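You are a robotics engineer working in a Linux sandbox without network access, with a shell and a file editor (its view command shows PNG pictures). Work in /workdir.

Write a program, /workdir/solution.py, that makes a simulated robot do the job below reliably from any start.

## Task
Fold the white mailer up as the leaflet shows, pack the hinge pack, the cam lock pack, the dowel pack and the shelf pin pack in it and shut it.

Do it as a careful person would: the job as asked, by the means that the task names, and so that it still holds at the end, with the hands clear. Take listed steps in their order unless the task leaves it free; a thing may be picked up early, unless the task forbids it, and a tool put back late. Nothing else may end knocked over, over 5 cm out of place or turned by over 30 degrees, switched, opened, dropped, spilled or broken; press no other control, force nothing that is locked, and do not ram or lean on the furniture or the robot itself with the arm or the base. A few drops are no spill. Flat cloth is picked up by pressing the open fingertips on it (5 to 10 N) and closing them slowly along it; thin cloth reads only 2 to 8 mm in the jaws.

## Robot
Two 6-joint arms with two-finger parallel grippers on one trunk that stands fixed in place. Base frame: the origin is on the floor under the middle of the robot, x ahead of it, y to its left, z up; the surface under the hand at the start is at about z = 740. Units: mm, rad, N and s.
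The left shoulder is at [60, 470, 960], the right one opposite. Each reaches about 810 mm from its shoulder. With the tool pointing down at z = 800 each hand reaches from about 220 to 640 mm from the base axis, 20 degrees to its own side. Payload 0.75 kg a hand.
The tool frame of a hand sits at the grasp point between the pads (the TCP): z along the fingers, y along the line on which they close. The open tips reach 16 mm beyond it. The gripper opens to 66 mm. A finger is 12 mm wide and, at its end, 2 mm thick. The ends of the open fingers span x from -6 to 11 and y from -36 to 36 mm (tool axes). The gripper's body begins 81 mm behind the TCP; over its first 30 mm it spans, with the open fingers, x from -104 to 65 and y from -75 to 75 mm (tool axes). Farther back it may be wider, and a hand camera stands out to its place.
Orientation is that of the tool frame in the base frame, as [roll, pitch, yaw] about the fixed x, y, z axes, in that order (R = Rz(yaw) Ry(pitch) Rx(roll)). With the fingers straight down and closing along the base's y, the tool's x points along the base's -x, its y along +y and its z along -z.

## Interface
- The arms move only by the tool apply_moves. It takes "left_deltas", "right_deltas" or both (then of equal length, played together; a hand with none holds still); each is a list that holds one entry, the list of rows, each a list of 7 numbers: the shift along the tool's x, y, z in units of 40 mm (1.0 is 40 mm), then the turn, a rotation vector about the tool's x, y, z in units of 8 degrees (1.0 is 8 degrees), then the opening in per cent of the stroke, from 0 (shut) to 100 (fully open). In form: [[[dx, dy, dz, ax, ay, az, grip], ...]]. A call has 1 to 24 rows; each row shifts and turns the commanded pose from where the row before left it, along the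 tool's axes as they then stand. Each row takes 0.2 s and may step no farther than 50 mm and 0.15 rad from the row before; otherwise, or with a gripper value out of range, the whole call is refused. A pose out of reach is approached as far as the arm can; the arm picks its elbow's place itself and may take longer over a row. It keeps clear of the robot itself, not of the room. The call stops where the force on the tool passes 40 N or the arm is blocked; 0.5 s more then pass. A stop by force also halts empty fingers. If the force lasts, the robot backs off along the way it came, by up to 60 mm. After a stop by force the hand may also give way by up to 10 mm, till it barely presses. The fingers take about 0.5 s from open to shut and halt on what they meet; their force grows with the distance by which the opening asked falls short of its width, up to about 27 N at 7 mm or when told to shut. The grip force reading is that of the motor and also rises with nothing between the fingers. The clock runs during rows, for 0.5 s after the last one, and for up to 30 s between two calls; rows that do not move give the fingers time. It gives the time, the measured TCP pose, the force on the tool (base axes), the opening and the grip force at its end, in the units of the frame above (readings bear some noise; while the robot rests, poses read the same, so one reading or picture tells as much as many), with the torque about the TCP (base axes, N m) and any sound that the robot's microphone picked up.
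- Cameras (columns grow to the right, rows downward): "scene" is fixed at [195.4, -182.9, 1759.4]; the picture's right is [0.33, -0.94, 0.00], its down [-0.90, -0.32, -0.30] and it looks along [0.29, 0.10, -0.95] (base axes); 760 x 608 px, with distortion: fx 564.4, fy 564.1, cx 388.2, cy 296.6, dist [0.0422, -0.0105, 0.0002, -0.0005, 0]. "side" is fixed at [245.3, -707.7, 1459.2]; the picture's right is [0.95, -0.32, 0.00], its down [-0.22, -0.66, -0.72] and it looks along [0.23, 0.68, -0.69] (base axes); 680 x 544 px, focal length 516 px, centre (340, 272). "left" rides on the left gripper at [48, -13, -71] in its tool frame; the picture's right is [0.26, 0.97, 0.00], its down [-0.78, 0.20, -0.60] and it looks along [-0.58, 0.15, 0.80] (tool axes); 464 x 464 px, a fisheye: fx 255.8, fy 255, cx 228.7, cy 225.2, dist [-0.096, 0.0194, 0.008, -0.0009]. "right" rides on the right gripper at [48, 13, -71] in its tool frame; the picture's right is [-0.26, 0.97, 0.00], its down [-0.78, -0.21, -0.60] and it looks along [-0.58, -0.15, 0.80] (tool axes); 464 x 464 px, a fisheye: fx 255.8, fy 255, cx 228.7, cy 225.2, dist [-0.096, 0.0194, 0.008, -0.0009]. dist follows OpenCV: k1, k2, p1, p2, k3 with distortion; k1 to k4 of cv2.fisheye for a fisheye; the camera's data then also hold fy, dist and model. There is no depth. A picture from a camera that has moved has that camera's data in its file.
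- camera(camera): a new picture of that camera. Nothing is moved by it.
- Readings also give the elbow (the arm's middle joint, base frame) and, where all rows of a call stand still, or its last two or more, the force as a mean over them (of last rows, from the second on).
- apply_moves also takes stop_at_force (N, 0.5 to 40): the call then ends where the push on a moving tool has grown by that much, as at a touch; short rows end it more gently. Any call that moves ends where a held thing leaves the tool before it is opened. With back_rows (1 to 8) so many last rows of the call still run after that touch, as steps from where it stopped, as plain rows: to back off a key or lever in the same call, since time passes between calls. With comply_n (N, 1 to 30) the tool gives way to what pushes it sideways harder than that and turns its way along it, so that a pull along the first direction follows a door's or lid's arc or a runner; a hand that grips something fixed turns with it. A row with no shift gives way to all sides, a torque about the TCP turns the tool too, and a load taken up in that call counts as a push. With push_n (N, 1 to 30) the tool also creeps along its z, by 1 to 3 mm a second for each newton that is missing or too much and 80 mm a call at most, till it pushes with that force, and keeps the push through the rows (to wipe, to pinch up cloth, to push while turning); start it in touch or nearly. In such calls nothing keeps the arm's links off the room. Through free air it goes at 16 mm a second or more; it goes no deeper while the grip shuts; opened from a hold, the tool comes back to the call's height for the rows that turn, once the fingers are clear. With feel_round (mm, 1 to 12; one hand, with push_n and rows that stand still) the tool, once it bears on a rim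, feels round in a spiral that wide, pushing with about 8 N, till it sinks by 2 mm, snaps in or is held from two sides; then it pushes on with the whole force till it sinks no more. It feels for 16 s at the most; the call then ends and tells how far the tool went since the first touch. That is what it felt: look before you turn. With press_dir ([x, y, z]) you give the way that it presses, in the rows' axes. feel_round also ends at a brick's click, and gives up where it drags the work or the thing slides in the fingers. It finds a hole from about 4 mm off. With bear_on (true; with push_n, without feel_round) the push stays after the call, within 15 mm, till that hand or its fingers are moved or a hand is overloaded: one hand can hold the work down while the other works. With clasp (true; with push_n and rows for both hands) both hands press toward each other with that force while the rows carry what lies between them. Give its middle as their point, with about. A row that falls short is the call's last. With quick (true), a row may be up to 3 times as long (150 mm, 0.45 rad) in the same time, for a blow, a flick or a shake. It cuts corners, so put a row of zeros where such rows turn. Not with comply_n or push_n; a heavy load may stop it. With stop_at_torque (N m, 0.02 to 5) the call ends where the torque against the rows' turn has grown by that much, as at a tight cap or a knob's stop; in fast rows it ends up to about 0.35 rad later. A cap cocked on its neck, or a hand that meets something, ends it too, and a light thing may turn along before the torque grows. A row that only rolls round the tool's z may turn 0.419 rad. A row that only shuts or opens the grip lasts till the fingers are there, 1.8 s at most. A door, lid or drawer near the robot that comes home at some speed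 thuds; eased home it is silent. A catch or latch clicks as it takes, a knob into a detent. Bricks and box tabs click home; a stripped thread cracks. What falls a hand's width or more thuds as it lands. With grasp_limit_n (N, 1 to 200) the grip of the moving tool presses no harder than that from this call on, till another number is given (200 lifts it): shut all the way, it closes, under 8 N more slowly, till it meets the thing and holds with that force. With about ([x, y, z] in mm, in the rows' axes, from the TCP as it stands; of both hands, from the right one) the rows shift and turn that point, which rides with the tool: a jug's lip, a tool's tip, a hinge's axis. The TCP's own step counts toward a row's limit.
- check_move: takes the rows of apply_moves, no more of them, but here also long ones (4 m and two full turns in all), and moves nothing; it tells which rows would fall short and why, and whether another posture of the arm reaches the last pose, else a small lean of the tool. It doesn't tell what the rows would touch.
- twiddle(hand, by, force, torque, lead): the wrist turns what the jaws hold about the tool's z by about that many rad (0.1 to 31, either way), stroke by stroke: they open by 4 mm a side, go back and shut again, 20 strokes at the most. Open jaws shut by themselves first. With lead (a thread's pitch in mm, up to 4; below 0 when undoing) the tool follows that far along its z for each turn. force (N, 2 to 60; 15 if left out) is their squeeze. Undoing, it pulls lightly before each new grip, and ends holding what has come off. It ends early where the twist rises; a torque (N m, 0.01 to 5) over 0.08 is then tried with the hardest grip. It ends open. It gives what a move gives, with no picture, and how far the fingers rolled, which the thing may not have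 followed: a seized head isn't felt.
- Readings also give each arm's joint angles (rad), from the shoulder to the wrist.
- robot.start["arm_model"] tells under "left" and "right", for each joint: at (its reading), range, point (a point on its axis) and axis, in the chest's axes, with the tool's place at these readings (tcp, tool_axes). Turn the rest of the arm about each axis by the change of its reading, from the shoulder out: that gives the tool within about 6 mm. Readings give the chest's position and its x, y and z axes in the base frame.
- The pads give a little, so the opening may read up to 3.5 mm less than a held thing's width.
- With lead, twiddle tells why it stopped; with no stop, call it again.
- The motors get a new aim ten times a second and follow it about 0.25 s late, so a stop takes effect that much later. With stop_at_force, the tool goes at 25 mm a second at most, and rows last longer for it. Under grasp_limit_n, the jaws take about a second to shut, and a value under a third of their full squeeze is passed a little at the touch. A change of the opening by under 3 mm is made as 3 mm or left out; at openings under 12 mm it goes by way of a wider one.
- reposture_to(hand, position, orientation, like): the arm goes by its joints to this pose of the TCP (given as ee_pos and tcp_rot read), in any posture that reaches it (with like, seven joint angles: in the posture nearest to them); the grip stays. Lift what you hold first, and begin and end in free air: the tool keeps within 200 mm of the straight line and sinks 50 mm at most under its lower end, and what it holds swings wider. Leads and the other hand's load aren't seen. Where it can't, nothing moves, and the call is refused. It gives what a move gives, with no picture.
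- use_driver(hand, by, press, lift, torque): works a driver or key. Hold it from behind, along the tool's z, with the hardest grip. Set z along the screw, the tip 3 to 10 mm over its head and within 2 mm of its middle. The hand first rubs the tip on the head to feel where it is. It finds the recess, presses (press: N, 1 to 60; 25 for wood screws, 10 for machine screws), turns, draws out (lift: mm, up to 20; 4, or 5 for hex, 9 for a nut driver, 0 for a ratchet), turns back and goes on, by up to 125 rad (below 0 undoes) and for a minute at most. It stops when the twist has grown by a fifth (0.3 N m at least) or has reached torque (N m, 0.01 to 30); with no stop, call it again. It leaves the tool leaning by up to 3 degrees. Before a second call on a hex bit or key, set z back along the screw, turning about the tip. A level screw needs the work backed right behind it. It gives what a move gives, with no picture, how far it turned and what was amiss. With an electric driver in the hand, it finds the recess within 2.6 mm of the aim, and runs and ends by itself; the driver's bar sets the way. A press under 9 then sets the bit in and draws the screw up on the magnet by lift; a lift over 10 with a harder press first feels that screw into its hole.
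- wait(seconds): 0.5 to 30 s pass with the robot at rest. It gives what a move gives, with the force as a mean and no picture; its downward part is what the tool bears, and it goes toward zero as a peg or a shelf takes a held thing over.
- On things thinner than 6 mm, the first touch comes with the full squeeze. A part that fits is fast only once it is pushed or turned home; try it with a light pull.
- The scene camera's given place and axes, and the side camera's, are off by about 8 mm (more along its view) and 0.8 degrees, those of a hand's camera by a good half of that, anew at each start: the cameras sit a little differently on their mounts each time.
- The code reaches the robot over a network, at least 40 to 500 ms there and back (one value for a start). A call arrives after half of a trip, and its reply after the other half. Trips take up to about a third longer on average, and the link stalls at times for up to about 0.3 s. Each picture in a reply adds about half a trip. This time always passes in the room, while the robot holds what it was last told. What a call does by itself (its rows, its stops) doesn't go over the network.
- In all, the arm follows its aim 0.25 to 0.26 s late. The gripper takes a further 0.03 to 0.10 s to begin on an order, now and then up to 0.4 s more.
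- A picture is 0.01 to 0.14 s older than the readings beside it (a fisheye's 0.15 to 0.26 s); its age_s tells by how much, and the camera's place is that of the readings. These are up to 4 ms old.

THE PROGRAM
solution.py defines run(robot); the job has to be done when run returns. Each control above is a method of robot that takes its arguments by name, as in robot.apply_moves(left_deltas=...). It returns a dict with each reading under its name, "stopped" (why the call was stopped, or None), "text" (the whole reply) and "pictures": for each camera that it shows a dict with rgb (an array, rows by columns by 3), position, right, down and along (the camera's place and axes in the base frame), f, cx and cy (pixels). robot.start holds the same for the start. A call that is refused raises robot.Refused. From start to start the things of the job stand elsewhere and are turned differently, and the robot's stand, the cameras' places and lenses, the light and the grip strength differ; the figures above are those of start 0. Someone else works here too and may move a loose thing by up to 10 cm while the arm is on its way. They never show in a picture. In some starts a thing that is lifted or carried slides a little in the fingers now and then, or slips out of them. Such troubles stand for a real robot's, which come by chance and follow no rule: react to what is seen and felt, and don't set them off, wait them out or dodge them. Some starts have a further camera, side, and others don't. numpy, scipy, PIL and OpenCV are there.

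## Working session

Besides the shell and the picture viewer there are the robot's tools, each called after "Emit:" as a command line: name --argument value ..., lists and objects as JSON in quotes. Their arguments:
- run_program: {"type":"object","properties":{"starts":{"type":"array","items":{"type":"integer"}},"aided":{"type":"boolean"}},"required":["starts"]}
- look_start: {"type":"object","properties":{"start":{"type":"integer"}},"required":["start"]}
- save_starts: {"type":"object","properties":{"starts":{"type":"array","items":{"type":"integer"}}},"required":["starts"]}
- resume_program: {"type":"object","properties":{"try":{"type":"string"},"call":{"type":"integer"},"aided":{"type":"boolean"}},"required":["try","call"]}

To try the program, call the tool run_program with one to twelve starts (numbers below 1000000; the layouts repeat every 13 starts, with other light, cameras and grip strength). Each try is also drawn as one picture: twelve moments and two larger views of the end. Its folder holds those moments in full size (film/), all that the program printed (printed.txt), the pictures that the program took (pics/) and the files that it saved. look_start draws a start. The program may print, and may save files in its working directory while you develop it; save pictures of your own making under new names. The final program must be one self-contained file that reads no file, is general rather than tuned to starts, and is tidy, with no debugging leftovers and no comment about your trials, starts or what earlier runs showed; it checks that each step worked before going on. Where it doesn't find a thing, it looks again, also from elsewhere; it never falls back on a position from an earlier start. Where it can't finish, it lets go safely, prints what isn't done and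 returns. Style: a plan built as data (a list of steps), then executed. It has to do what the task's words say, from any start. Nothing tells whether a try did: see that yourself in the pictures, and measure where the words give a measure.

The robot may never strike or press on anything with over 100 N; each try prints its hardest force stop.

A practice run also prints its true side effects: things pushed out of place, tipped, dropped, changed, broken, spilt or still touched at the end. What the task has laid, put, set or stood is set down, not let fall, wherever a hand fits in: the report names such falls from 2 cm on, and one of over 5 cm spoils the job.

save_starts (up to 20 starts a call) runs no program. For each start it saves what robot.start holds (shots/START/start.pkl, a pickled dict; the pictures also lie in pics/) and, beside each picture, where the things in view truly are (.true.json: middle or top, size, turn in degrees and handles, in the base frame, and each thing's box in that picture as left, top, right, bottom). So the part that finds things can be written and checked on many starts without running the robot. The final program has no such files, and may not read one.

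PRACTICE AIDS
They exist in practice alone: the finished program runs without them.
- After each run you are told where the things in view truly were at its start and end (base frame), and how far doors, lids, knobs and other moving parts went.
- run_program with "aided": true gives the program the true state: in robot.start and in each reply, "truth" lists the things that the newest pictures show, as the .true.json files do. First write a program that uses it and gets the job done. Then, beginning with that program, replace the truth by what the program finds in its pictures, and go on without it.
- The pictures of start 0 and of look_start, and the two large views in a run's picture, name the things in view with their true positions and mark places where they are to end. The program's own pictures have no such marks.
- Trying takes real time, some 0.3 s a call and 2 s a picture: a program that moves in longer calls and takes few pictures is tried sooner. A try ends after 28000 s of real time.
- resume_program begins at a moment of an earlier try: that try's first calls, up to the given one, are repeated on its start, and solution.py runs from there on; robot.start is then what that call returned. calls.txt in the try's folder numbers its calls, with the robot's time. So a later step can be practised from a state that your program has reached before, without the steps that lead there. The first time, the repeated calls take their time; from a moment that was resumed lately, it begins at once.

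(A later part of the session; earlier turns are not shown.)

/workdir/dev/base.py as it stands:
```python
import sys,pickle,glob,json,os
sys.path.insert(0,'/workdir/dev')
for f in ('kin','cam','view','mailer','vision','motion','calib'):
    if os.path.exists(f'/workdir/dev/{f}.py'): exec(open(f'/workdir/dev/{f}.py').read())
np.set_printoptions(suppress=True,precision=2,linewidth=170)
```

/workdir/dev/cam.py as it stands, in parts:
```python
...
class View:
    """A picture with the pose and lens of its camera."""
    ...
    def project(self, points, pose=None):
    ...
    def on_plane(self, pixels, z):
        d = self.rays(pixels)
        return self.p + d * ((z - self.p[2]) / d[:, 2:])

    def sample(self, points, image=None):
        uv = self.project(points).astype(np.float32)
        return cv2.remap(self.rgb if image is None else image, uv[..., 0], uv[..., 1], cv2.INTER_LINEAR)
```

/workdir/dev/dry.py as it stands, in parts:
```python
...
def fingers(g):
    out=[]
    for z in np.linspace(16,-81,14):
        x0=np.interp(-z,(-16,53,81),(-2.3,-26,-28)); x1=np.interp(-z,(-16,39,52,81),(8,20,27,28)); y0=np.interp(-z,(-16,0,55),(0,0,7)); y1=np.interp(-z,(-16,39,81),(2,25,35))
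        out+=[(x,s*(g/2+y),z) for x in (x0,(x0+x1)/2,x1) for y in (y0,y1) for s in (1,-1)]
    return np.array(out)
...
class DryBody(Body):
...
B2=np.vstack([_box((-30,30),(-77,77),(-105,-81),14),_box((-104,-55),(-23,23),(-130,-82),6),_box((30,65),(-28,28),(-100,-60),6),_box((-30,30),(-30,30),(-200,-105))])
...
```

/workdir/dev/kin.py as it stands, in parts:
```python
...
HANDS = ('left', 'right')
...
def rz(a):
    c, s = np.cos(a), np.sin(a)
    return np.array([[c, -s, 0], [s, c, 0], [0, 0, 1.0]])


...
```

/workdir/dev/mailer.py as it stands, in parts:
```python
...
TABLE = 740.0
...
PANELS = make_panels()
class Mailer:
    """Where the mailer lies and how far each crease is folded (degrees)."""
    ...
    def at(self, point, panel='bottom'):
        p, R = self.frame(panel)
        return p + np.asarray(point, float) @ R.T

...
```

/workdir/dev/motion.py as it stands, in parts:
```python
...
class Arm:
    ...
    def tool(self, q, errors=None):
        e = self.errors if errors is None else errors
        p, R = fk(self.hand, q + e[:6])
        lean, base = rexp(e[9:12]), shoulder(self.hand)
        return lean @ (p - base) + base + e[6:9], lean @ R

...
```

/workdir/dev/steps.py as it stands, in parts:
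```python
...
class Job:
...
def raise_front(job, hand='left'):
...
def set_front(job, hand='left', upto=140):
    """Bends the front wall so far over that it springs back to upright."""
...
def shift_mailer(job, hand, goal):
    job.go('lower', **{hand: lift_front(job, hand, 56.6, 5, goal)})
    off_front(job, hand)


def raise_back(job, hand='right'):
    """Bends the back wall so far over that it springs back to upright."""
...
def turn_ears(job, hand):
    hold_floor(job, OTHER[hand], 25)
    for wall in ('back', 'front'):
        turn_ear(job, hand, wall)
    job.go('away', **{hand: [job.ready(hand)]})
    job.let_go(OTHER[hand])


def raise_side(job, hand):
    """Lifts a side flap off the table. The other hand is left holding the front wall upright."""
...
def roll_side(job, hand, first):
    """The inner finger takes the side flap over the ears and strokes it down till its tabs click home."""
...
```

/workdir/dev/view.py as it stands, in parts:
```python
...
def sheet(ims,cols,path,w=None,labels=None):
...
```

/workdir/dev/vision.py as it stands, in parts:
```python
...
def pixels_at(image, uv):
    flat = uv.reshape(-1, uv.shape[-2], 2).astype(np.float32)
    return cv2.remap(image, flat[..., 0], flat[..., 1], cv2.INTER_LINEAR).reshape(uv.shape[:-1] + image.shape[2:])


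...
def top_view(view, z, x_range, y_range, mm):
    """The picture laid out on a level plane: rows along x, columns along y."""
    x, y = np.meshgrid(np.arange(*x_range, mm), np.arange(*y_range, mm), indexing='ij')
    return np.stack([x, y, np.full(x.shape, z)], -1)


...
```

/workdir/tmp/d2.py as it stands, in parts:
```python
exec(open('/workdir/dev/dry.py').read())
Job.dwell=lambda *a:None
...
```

```bash
cd /workdir; python3 - <<'E'
exec(open('/workdir/dev/base.py').read())
ims=[];L=[]
for s in range(20):
    S=pickle.load(open(f'/workdir/shots/{s}/start.pkl','rb')); v=View(S['pictures']['scene'])
    g=top_view(v,745,(130,850),(-650,650),2.6); im=v.sample(g)[::-1,::-1].copy(); ims.append(im); L.append(s)
sheet(ims,4,'/workdir/tmp/s.png',None,L)
E
```

```text
(no output)
```

View /workdir/tmp/s.png

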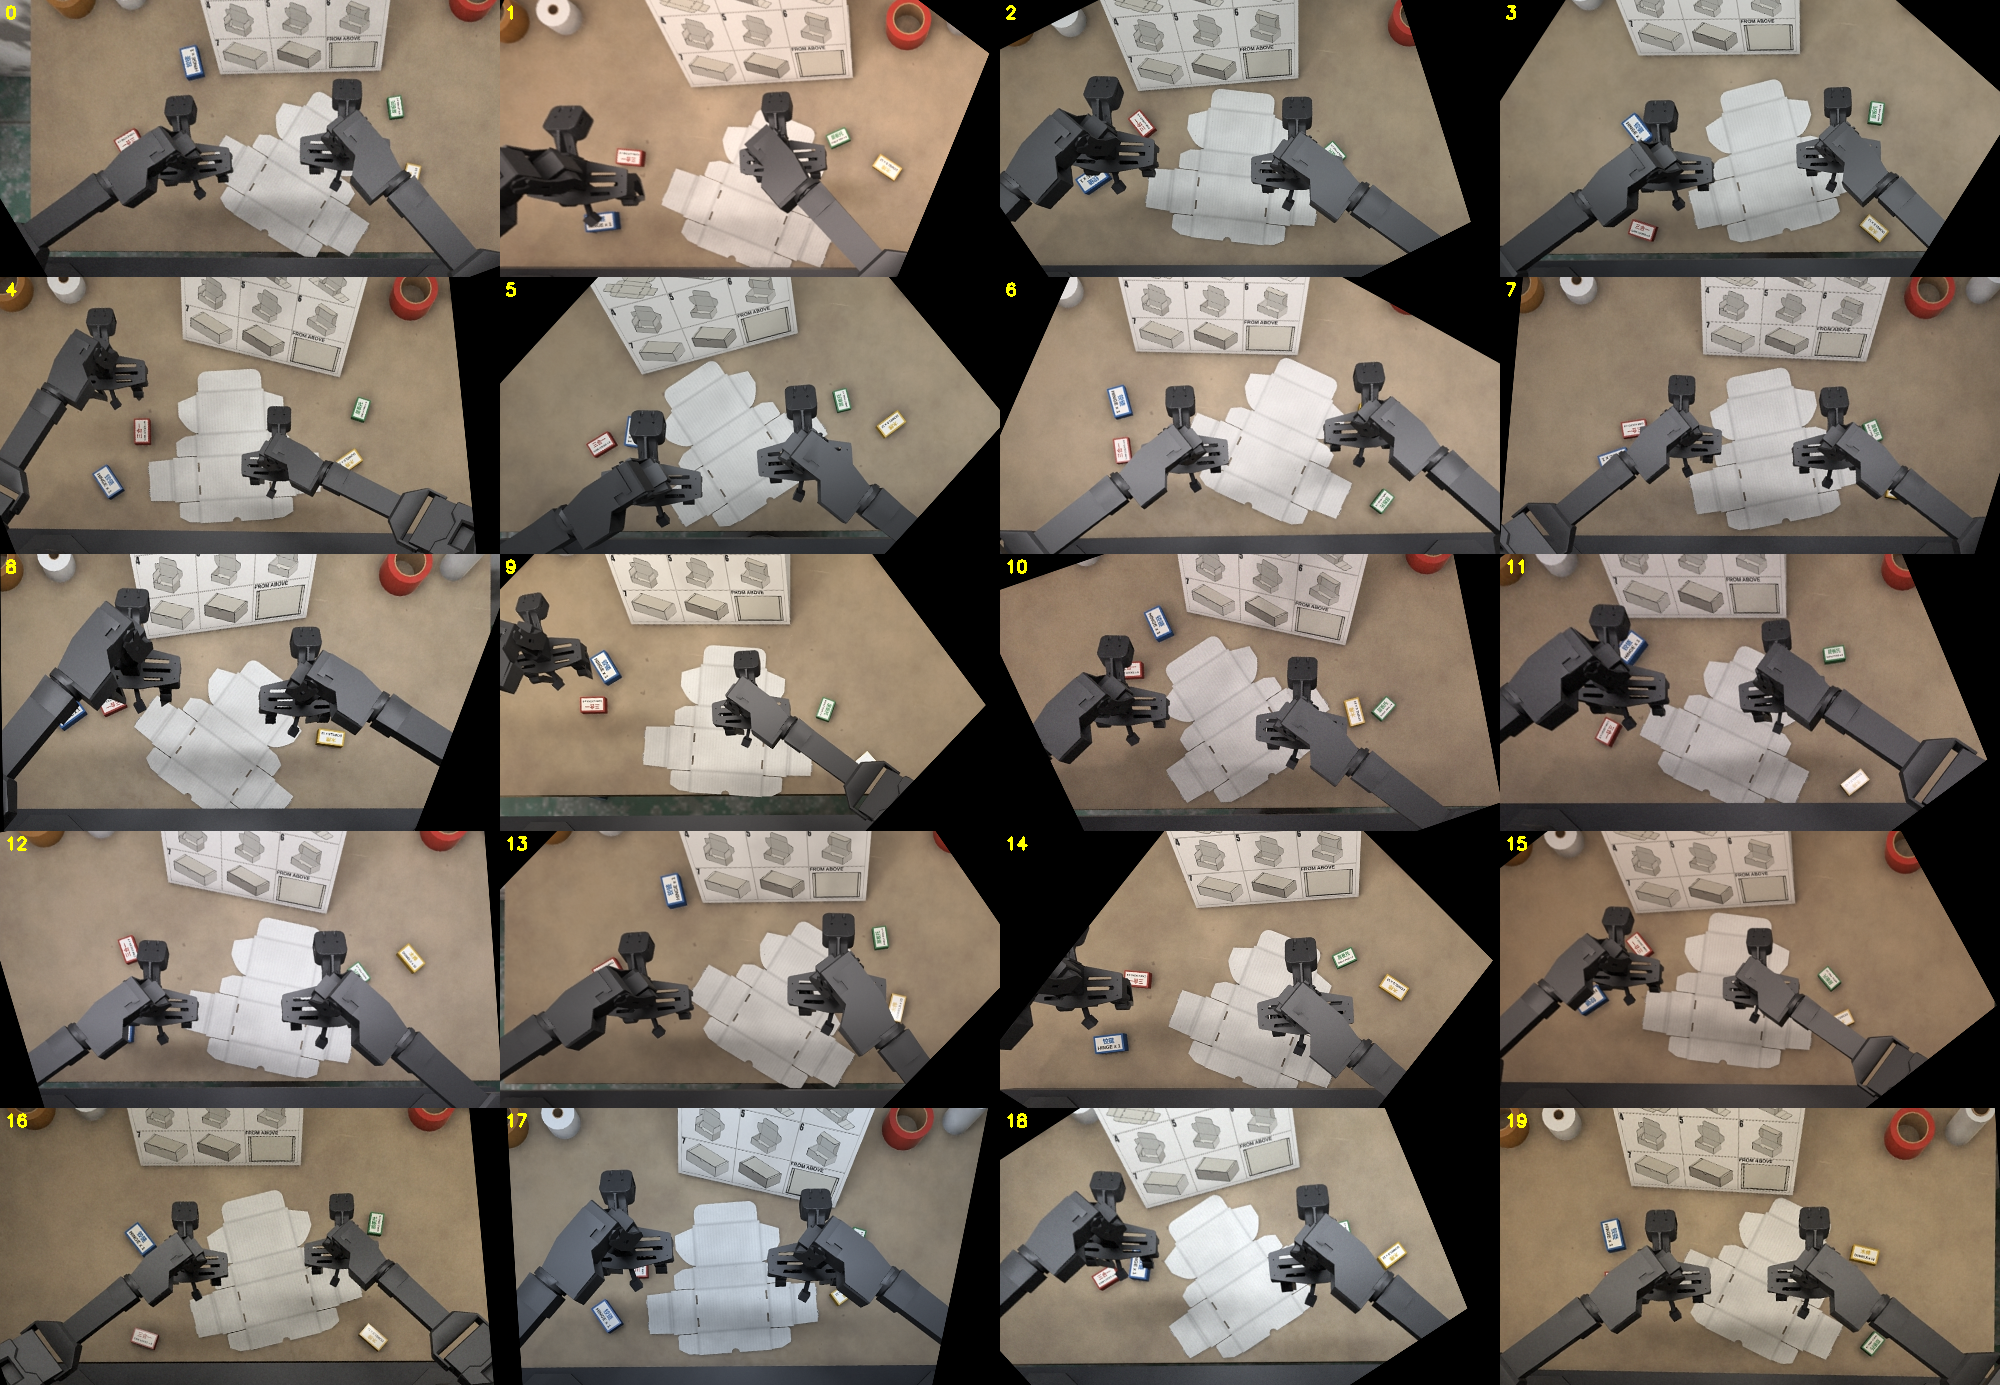

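```bash
cd /workdir; python3 - <<'E'
exec(open('/workdir/dev/base.py').read())
ims=[];L=[]
for cams,starts in ((('left','right'),(1,9,11,17,18,20,24,28)),(('scene',),(9,11,16,17,21,29))):
  for s in starts:
    S=pickle.load(open(f'/workdir/shots/{s}/start.pkl','rb'))
    for c in cams:
        J=json.load(open(f'/workdir/shots/{s}/pics/000_{c}.true.json')); J=J if isinstance(J,list) else J['things']
        for t in J:
            if 'pack' in t['name']:
                b=t['box']; h=max(b[2]-b[0],b[3]-b[1])*0.7+4
                if h>20 or c=='scene':
                    ims.append(cv2.getRectSubPix(S['pictures'][c]['rgb'],(int(2*h),int(2*h)),((b[0]+b[2])/2,(b[1]+b[3])/2))); L.append('%d %s %d'%(s,c[0],2*h))
sheet(ims[:40],8,'/workdir/tmp/s.png',180,L); print(len(ims))
sz=set()
for f in glob.glob('/workdir/shots/*/pics/*.true.json'):
    J=json.load(open(f)); J=J if isinstance(J,list) else J['things']
    sz|={(t['name'],tuple(t['size'])) for t in J if 'size' in t}
print(sorted(sz))
E
```

```text
Traceback (most recent call last):
  File "<stdin>", line 10, in <module>
KeyError: 'box'
```

View /workdir/tmp/s.png

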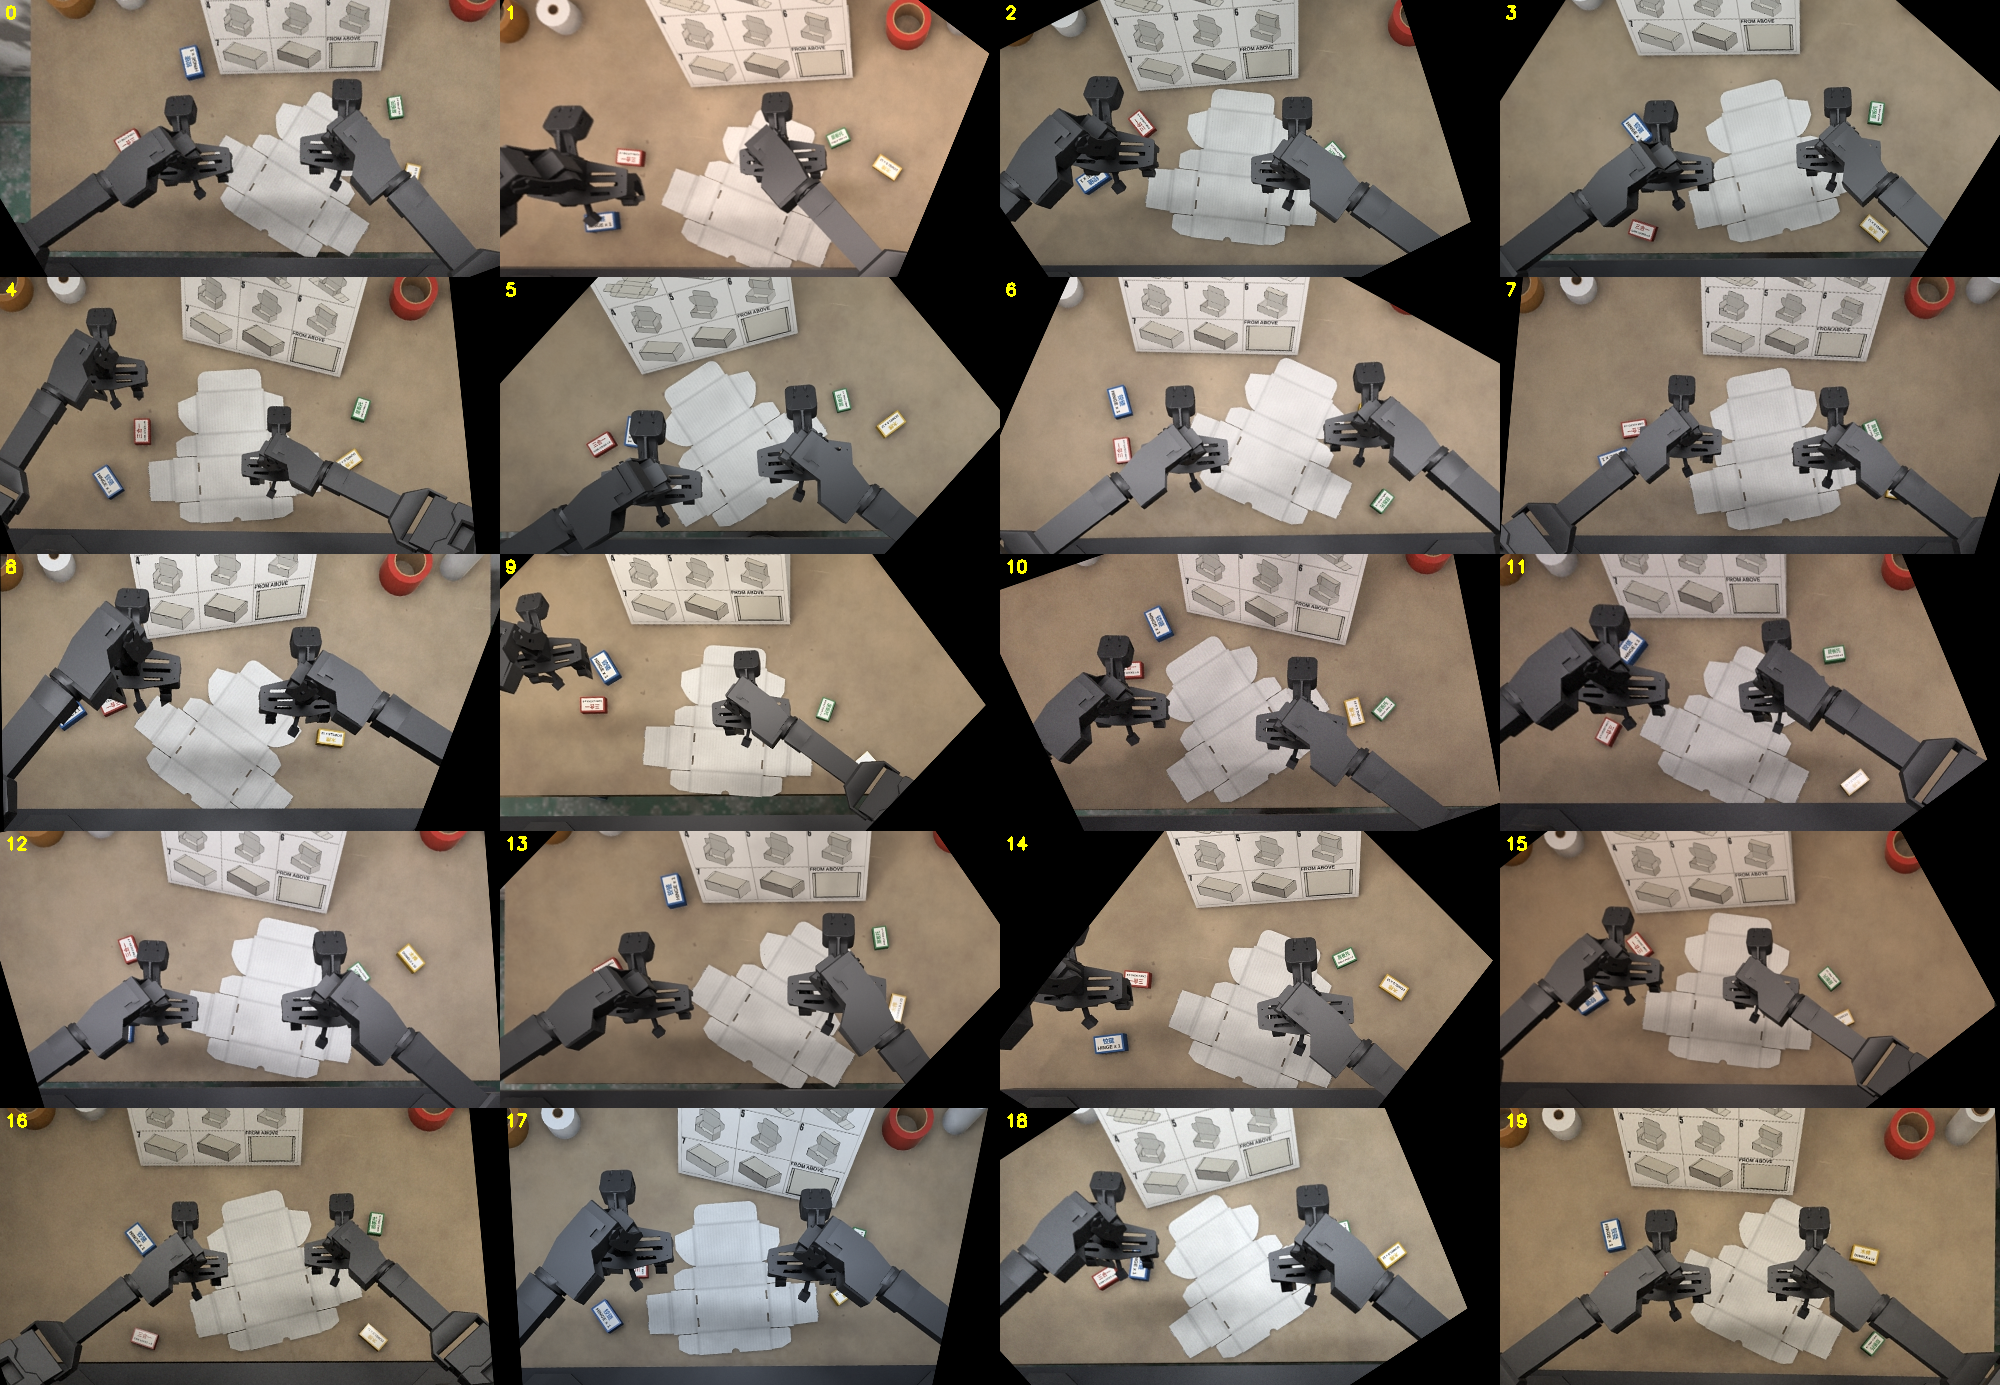

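```bash
cd /workdir; rm tmp/s.png; python3 - <<'E'
exec(open('/workdir/dev/base.py').read())
ims=[];L=[]
for cams,starts in ((('left','right'),(1,9,11,17,18,20,24,28)),(('scene',),(9,11,16,17,21,29))):
  for s in starts:
    S=pickle.load(open(f'/workdir/shots/{s}/start.pkl','rb'))
    for c in cams:
        J=json.load(open(f'/workdir/shots/{s}/pics/000_{c}.true.json')); J=J if isinstance(J,list) else J['things']
        for t in J:
            if 'pack' in t['name'] and 'box' in t:
                b=t['box']; h=max(b[2]-b[0],b[3]-b[1])*0.7+4
                if h>26 or c=='scene':
                    ims.append(cv2.getRectSubPix(S['pictures'][c]['rgb'],(int(2*h),int(2*h)),((b[0]+b[2])/2,(b[1]+b[3])/2))); L.append('%d %s %d'%(s,c[0],2*h))
sheet(ims[-32:],8,'/workdir/tmp/s.png',170,L[-32:]); print(len(ims))
sz=set()
for f in glob.glob('/workdir/shots/*/pics/*.true.json'):
    J=json.load(open(f)); J=J if isinstance(J,list) else J['things']
    sz|={(t['name'],tuple(t['size'])) for t in J if 'size' in t}
print(sorted(sz))
E
```

```text
73
[('cam lock pack', (64.0, 40.0, 18.0)), ('dowel pack', (68.0, 38.0, 18.0)), ('hinge pack', (76.0, 45.0, 22.0)), ('shelf pin pack', (55.0, 36.0, 17.0)), ('white mailer', (196.0, 113.0, 3.0)), ('white mailer inside', (152.0, 86.0))]
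```

View /workdir/tmp/s.png

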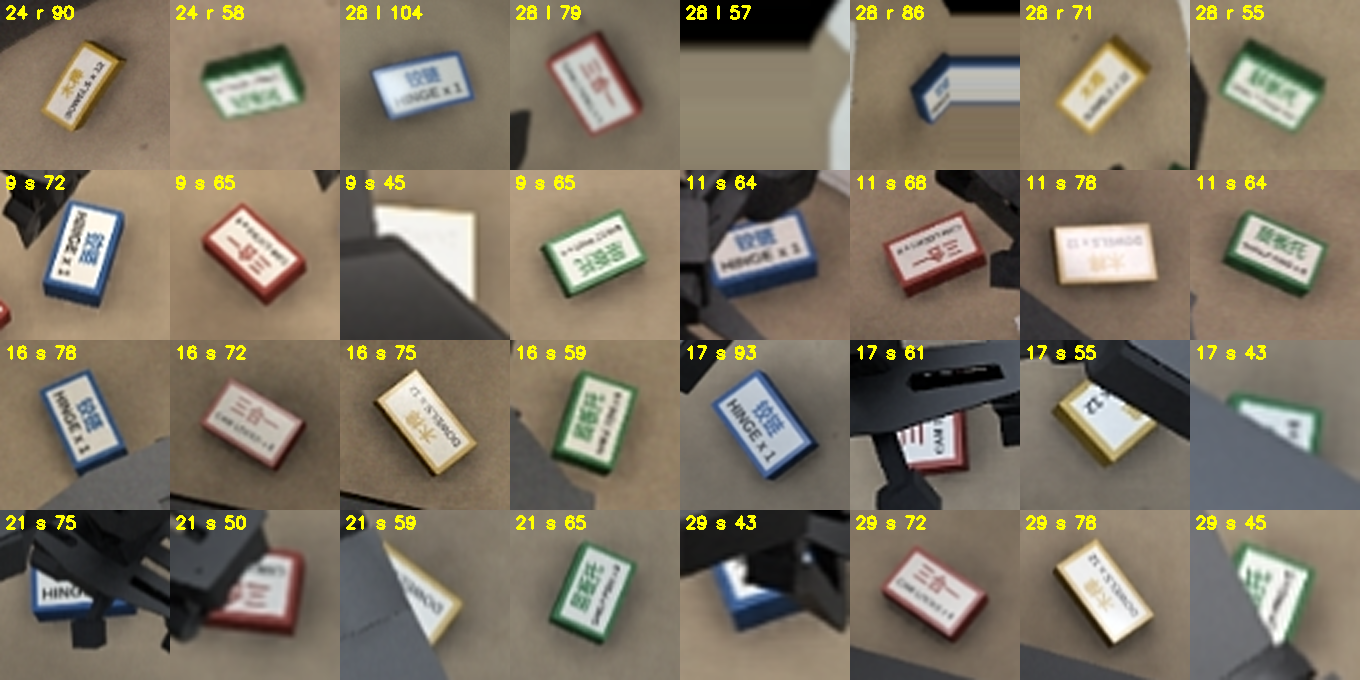

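```bash
cd /workdir; python3 - <<'E'
exec(open('/workdir/dev/base.py').read())
import collections
D=collections.defaultdict(list)
for s in range(33):
    S=pickle.load(open(f'/workdir/shots/{s}/start.pkl','rb'))
    for c in S['pictures']:
        J=json.load(open(f'/workdir/shots/{s}/pics/000_{c}.true.json')); J=J if isinstance(J,list) else J['things']
        L=np.log(cv2.GaussianBlur(S['pictures'][c]['rgb'].astype(np.float32),(0,0),0.8)+12); C=np.dstack([L[...,0]-L[...,1],L[...,1]-L[...,2]])
        for t in J:
            if 'pack' in t['name'] and 'box' in t:
                b=np.array(t['box']); 
                if b.min()<5 or b[2]>L.shape[1]-5 or b[3]>L.shape[0]-5: continue
                P=C[b[1]-4:b[3]+4,b[0]-4:b[2]+4]; rim=np.vstack([P[0],P[-1],P[:,0],P[:,-1]]); tab=np.median(rim,0)
                P=P.reshape(-1,2); d=np.linalg.norm(P-tab,axis=1); top=P[d>np.percentile(d,92)]
                D[t['name'],c in HANDS].append(np.median(top,0)); D['table',c in HANDS].append(tab)
for k in sorted(D):
    A=np.array(D[k]); print(k,len(A),np.percentile(A,[2,15,50,85,98],axis=0).T.round(2).tolist())
E
```

```text
('cam lock pack', False) 64 [[0.34, 0.47, 0.66, 0.78, 0.85], [0.0, 0.07, 0.12, 0.18, 0.25]]
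('cam lock pack', True) 38 [[0.43, 0.51, 0.65, 0.74, 0.8], [0.06, 0.08, 0.13, 0.16, 0.24]]
('dowel pack', False) 65 [[-0.01, 0.13, 0.21, 0.29, 0.32], [-0.02, 0.35, 0.62, 0.92, 0.97]]
('dowel pack', True) 32 [[0.14, 0.16, 0.21, 0.26, 0.28], [0.44, 0.53, 0.66, 0.84, 0.94]]
('hinge pack', False) 66 [[-0.4, -0.35, -0.28, -0.2, -0.14], [-0.43, -0.39, -0.33, -0.27, -0.22]]
('hinge pack', True) 38 [[-0.39, -0.36, -0.3, -0.2, -0.13], [-0.43, -0.4, -0.35, -0.28, -0.19]]
('shelf pin pack', False) 62 [[-0.5, -0.43, -0.31, -0.19, -0.11], [0.14, 0.22, 0.32, 0.43, 0.48]]
('shelf pin pack', True) 37 [[-0.47, -0.43, -0.38, -0.29, -0.18], [0.26, 0.29, 0.34, 0.4, 0.46]]
('table', False) 257 [[0.03, 0.08, 0.12, 0.16, 0.19], [0.01, 0.1, 0.15, 0.19, 0.24]]
('table', True) 145 [[0.05, 0.08, 0.11, 0.15, 0.19], [0.09, 0.12, 0.15, 0.19, 0.25]]
```

```bash
cd /workdir; cat > dev/packs.py <<'E'
# ---------------------------------------------------------------- finding the packs
# name: length, width and height, and how the carton's colour (log red/green, log green/blue) differs from the table's.
PACKS = {'hinge pack': ((76.0, 45.0, 22.0), (-0.42, -0.49)), 'dowel pack': ((68.0, 38.0, 18.0), (0.09, 0.5)),
         'cam lock pack': ((64.0, 40.0, 18.0), (0.54, -0.03)), 'shelf pin pack': ((55.0, 36.0, 17.0), (-0.47, 0.18))}
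WORKTOP = (170.0, 760.0), (-620.0, 620.0)
Pack = namedtuple('Pack', 'x y yaw level score', defaults=(0.0, 1.0))


def pack_images(view, name):
    """How much each pixel has of the carton's colour, and how much of its label's white."""
    log = np.log(cv2.GaussianBlur(view.rgb.astype(np.float32), (0, 0), 0.7) + 12)
    chroma, light = -np.diff(log, axis=2), log[..., 2]
    table = (np.linalg.norm(chroma - (0.12, 0.15), axis=2) < 0.14) & (log[..., 0] > np.log(80))
    if table.mean() < 0.01:
        table[:] = True
    colour = np.array(PACKS[name][1], np.float32)
    offset = chroma - np.median(chroma[table], 0)
    share = offset @ colour / (colour @ colour) - 0.8 * np.abs(offset @ (colour[::-1] * (1, -1))) / (colour @ colour)
    floor = 0.36 if colour.sum() < -0.5 else 0.12
    tint = np.clip((share - floor) / 0.45, 0, 1).astype(np.float32)
    return tint, np.clip((light - np.median(light[table])) / 0.45, 0, 1) * (1 - tint)


def pack_scores(view, images, name, poses, level):
    """How well a carton with a white label, at each of these poses, explains the picture."""
    length, width, height = PACKS[name][0]
    along = np.linspace(-0.85, 0.85, 7)
    normals = np.repeat([(1.0, 0), (-1, 0), (0, 1), (0, -1)], len(along), 0)
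    edge = (normals + np.abs(normals[:, ::-1]) * np.tile(along, 4)[:, None]) * (length / 2, width / 2)
    turn = np.exp(1j * poses[:, 2:])
    edge, normals = (poses[:, :1] + 1j * poses[:, 1:2]) + turn * (edge @ (1, 1j)), turn * (normals @ (1, 1j))
    facing = ((view.p[0] + 1j * view.p[1] - edge) / normals).real > 0

    def seen(image, outward, rise):
        flat = edge + outward * normals
        points = np.stack([flat.real, flat.imag, np.broadcast_to(TABLE + level + rise * height, flat.shape)], -1)
        return pixels_at(image, view.project(points)).mean(1)

    tint, white = images
    return (0.5 * seen(tint, -1.6, 1.0) + 0.5 * seen(tint, -1.0, 1 - 0.75 * facing) - 0.8 * seen(tint, 3.0, 1.0 - facing)
            + 0.3 * seen(white, -5.5, 1.0) - 0.4 * seen(tint, -5.5, 1.0) - 0.2 * seen(white, 3.0, 1.0 - facing))


def find_pack(view, name, levels=(0.0,)):
    """The best match for a pack in a picture, lying at one of these heights above the table, or None."""
    images = pack_images(view, name)
    count, _, stats, middles = cv2.connectedComponentsWithStats(cv2.dilate((images[0] > 0.4).astype(np.uint8), np.ones((5, 5))))
    best = None
    for k in 1 + np.argsort(-stats[1:, cv2.CC_STAT_AREA])[:8]:
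        for level in levels:
            x, y, _ = view.on_plane(middles[k:k + 1], TABLE + level + 12)[0]
            if not (WORKTOP[0][0] < x < WORKTOP[0][1] and WORKTOP[1][0] < y < WORKTOP[1][1]):
                continue
            pose = np.array([x, y, 0.0])
            for step, turn, counts in ((4.0, 12.0, (6, 6, 7)), (1.5, 4.0, (3, 3, 3)), (0.5, 1.0, (2, 2, 3))):
                grid = np.stack(np.meshgrid(*[np.arange(-n, n + 1) for n in counts]), -1).reshape(-1, 3)
                poses = pose + grid * (step, step, np.radians(turn))
                scores = pack_scores(view, images, name, poses, level)
                pose = poses[np.argmax(scores)]
            if best is None or scores.max() > best.score:
                best = Pack(*pose, level, scores.max())
    return best if best and best.score > 0.3 else None
E
cat > tmp/p1.py <<'E'
exec(open('/workdir/dev/base.py').read()); exec(open('/workdir/dev/packs.py').read().replace('> 0.3 else','> 0.0 else'))
import time,collections
R=collections.defaultdict(list); t0=time.time(); n=0; bad=[];L=[]
for s in range(33):
    S=pickle.load(open(f'/workdir/shots/{s}/start.pkl','rb')); T={}
    for f in glob.glob(f'/workdir/shots/{s%13}/pics/*.true.json')+glob.glob(f'/workdir/shots/{s}/pics/*.true.json'):
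        J=json.load(open(f)); T.update({t['name']:t for t in J})
    for c in ('scene','left','right'):
        v=View(S['pictures'][c]); vis={t['name'] for t in json.load(open(f'/workdir/shots/{s}/pics/000_{c}.true.json'))}
        for name in PACKS:
            p=find_pack(v,name); n+=1; t=T[name]
            if p is None: 
                R['none',name in vis].append(0); continue
            d=np.hypot(p.x-t['centre'][0],p.y-t['centre'][1]); a=abs((np.degrees(p.yaw)-t['yaw']+90)%180-90)
            ok=d<45 and a<15
            R['ok' if ok else 'near' if d<60 else 'false',c in HANDS].append(p.score)
            if (not ok and p.score>0.25) or (ok and p.score<0.4):
                u=v.project(np.array([p.x,p.y,755.])); bad.append(cv2.getRectSubPix(v.rgb,(90,90),(float(u[0]),float(u[1])))); L.append('%d%s %s %.2f %d'%(s,c[0],name[0],p.score,ok))
print((time.time()-t0)/n)
for k in sorted(R): print(k,len(R[k]),np.percentile(R[k],[0,5,25,50,75,95,100]))
sheet(bad[:40],10,'/workdir/tmp/s.png',140,L); print(len(bad))
E
python3 tmp/p1.py
```

```text
Traceback (most recent call last):
  File "/workdir/tmp/p1.py", line 7, in <module>
    J=json.load(open(f)); T.update({t['name']:t for t in J})
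                                    ~^^^^^^^^
TypeError: string indices must be integers, not 'str'
```

```bash
cd /workdir; sed -i "s/J=json.load(open(f)); T/J=json.load(open(f))['things']; T/; s/_{c}.true.json'))}/_{c}.true.json'))['things']}/" tmp/p1.py; python3 tmp/p1.py
```

```text
0.05937862456446946
('false', False) 3 [0.12 0.12 0.13 0.13 0.14 0.15 0.15]
('false', True) 22 [0.03 0.04 0.06 0.09 0.21 0.34 0.38]
('near', False) 10 [0.09 0.1  0.22 0.31 0.41 0.47 0.49]
('near', True) 35 [0.07 0.07 0.15 0.24 0.39 0.51 0.53]
('none', True) 65 [0. 0. 0. 0. 0. 0. 0.]
('ok', False) 117 [0.1  0.34 0.59 0.82 1.01 1.16 1.2 ]
('ok', True) 144 [0.11 0.28 0.48 0.68 0.84 1.06 1.2 ]
58
```

View /workdir/tmp/s.png

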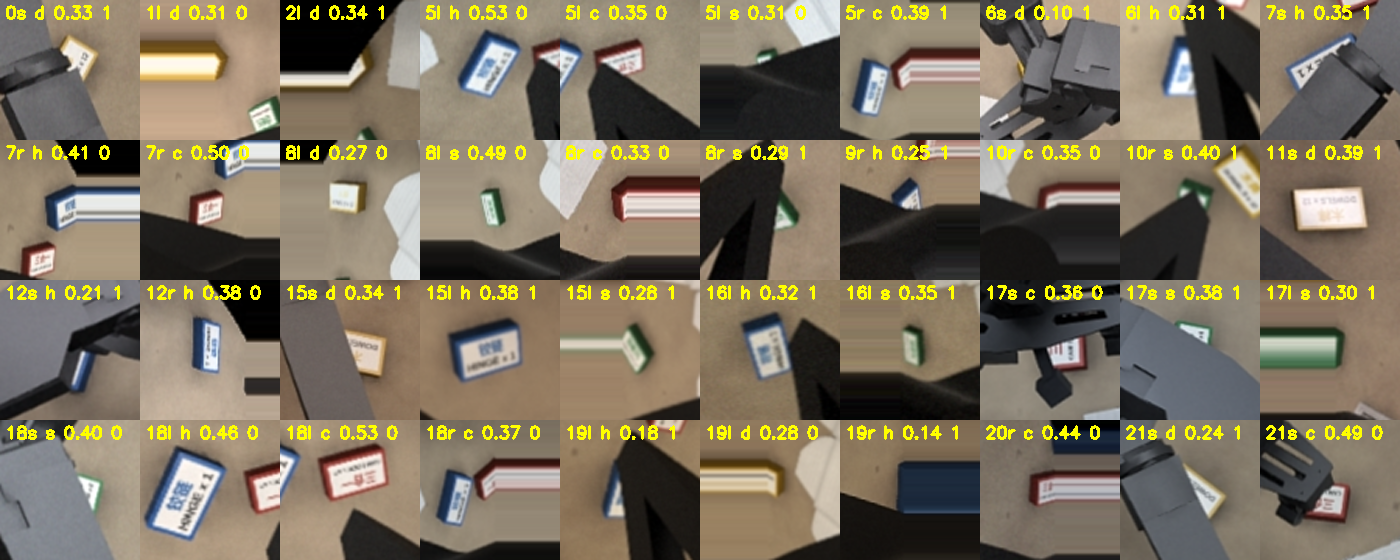

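```bash
cd /workdir; cat > tmp/k1.py <<'E'
exec(open('/workdir/dev/dry.py').read())
LOW=[]
def trace(job,tag,hands):
    b=job.body
    for state,step in b.log:
        for h in hands:
            p,R=b.arms[h].tool(state[h][0]); P=p+np.vstack([fingers(state[h][1]),B2])@R.T; LOW.append(P[P[:,2]<740+22+8,:2])
    b.log=[]
class R_:
    def wait(s,seconds): return b.reply
b=DryBody(); b.robot=R_(); b.note=lambda r:None; b.reply=dict(b.reply,left_torque=np.array([0,0,0.]),right_torque=np.zeros(3),left_opening=59); 
job=Job(b,Mailer(350,0,np.radians(-104)))
def blank(M):
    for n in PANELS:
        P=M.at([(x,y,0) for x,y in PANELS[n][3]],n); LOW.append(P[P[:,2]<770,:2])
blank(job.mailer)
raise_front(job); set_front(job); raise_back(job); shift_mailer(job,'left',(370,0,np.radians(-90))); blank(job.mailer)
turn_ears(job,'left'); turn_ears(job,'right')
for h in HANDS:
    b.heard='click'; raise_side(job,h); roll_side(job,h,h=='left')
P=np.vstack(LOW).astype(np.float32); H=cv2.convexHull(P); print(cv2.approxPolyDP(H,6,True)[:,0].round())
im=np.full((600,1200,3),255,np.uint8); px=lambda x,y:(int(600-y),int(760-x))
for x,y in P: cv2.circle(im,px(x,y),2,(0,0,0),-1)
for s in range(13):
    T={}
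    for f in glob.glob(f'/workdir/shots/{s}/pics/*.true.json'): T.update({t['name']:t for t in json.load(open(f))['things']})
    for n in PACKS:
        t=T[n]; c=np.array([(a*t['size'][0]/2,b_*t['size'][1]/2,0) for a,b_ in((1,1),(1,-1),(-1,-1),(-1,1))])@rz(np.radians(t['yaw'])).T+t['centre']
        cv2.polylines(im,[np.array([px(*q[:2]) for q in c])],True,(200,100,0),1); cv2.putText(im,str(s),px(*t['centre'][:2]),0,0.4,(0,0,255))
for x in range(200,760,100): cv2.putText(im,str(x),px(x,595),0,0.4,(0,128,0))
for y in range(-500,600,100): cv2.putText(im,str(y),px(170,y),0,0.4,(0,128,0))
cv2.imwrite('/workdir/tmp/s.png',im)
E
python3 tmp/k1.py
```

```text
[[ 365.  357.]
 [ 305.  357.]
 [ 246.  245.]
 [ 213.  -92.]
 [ 246. -245.]
 [ 305. -357.]
 [ 365. -357.]
 [ 586. -278.]
 [ 633.   -9.]
 [ 529.  253.]]
```

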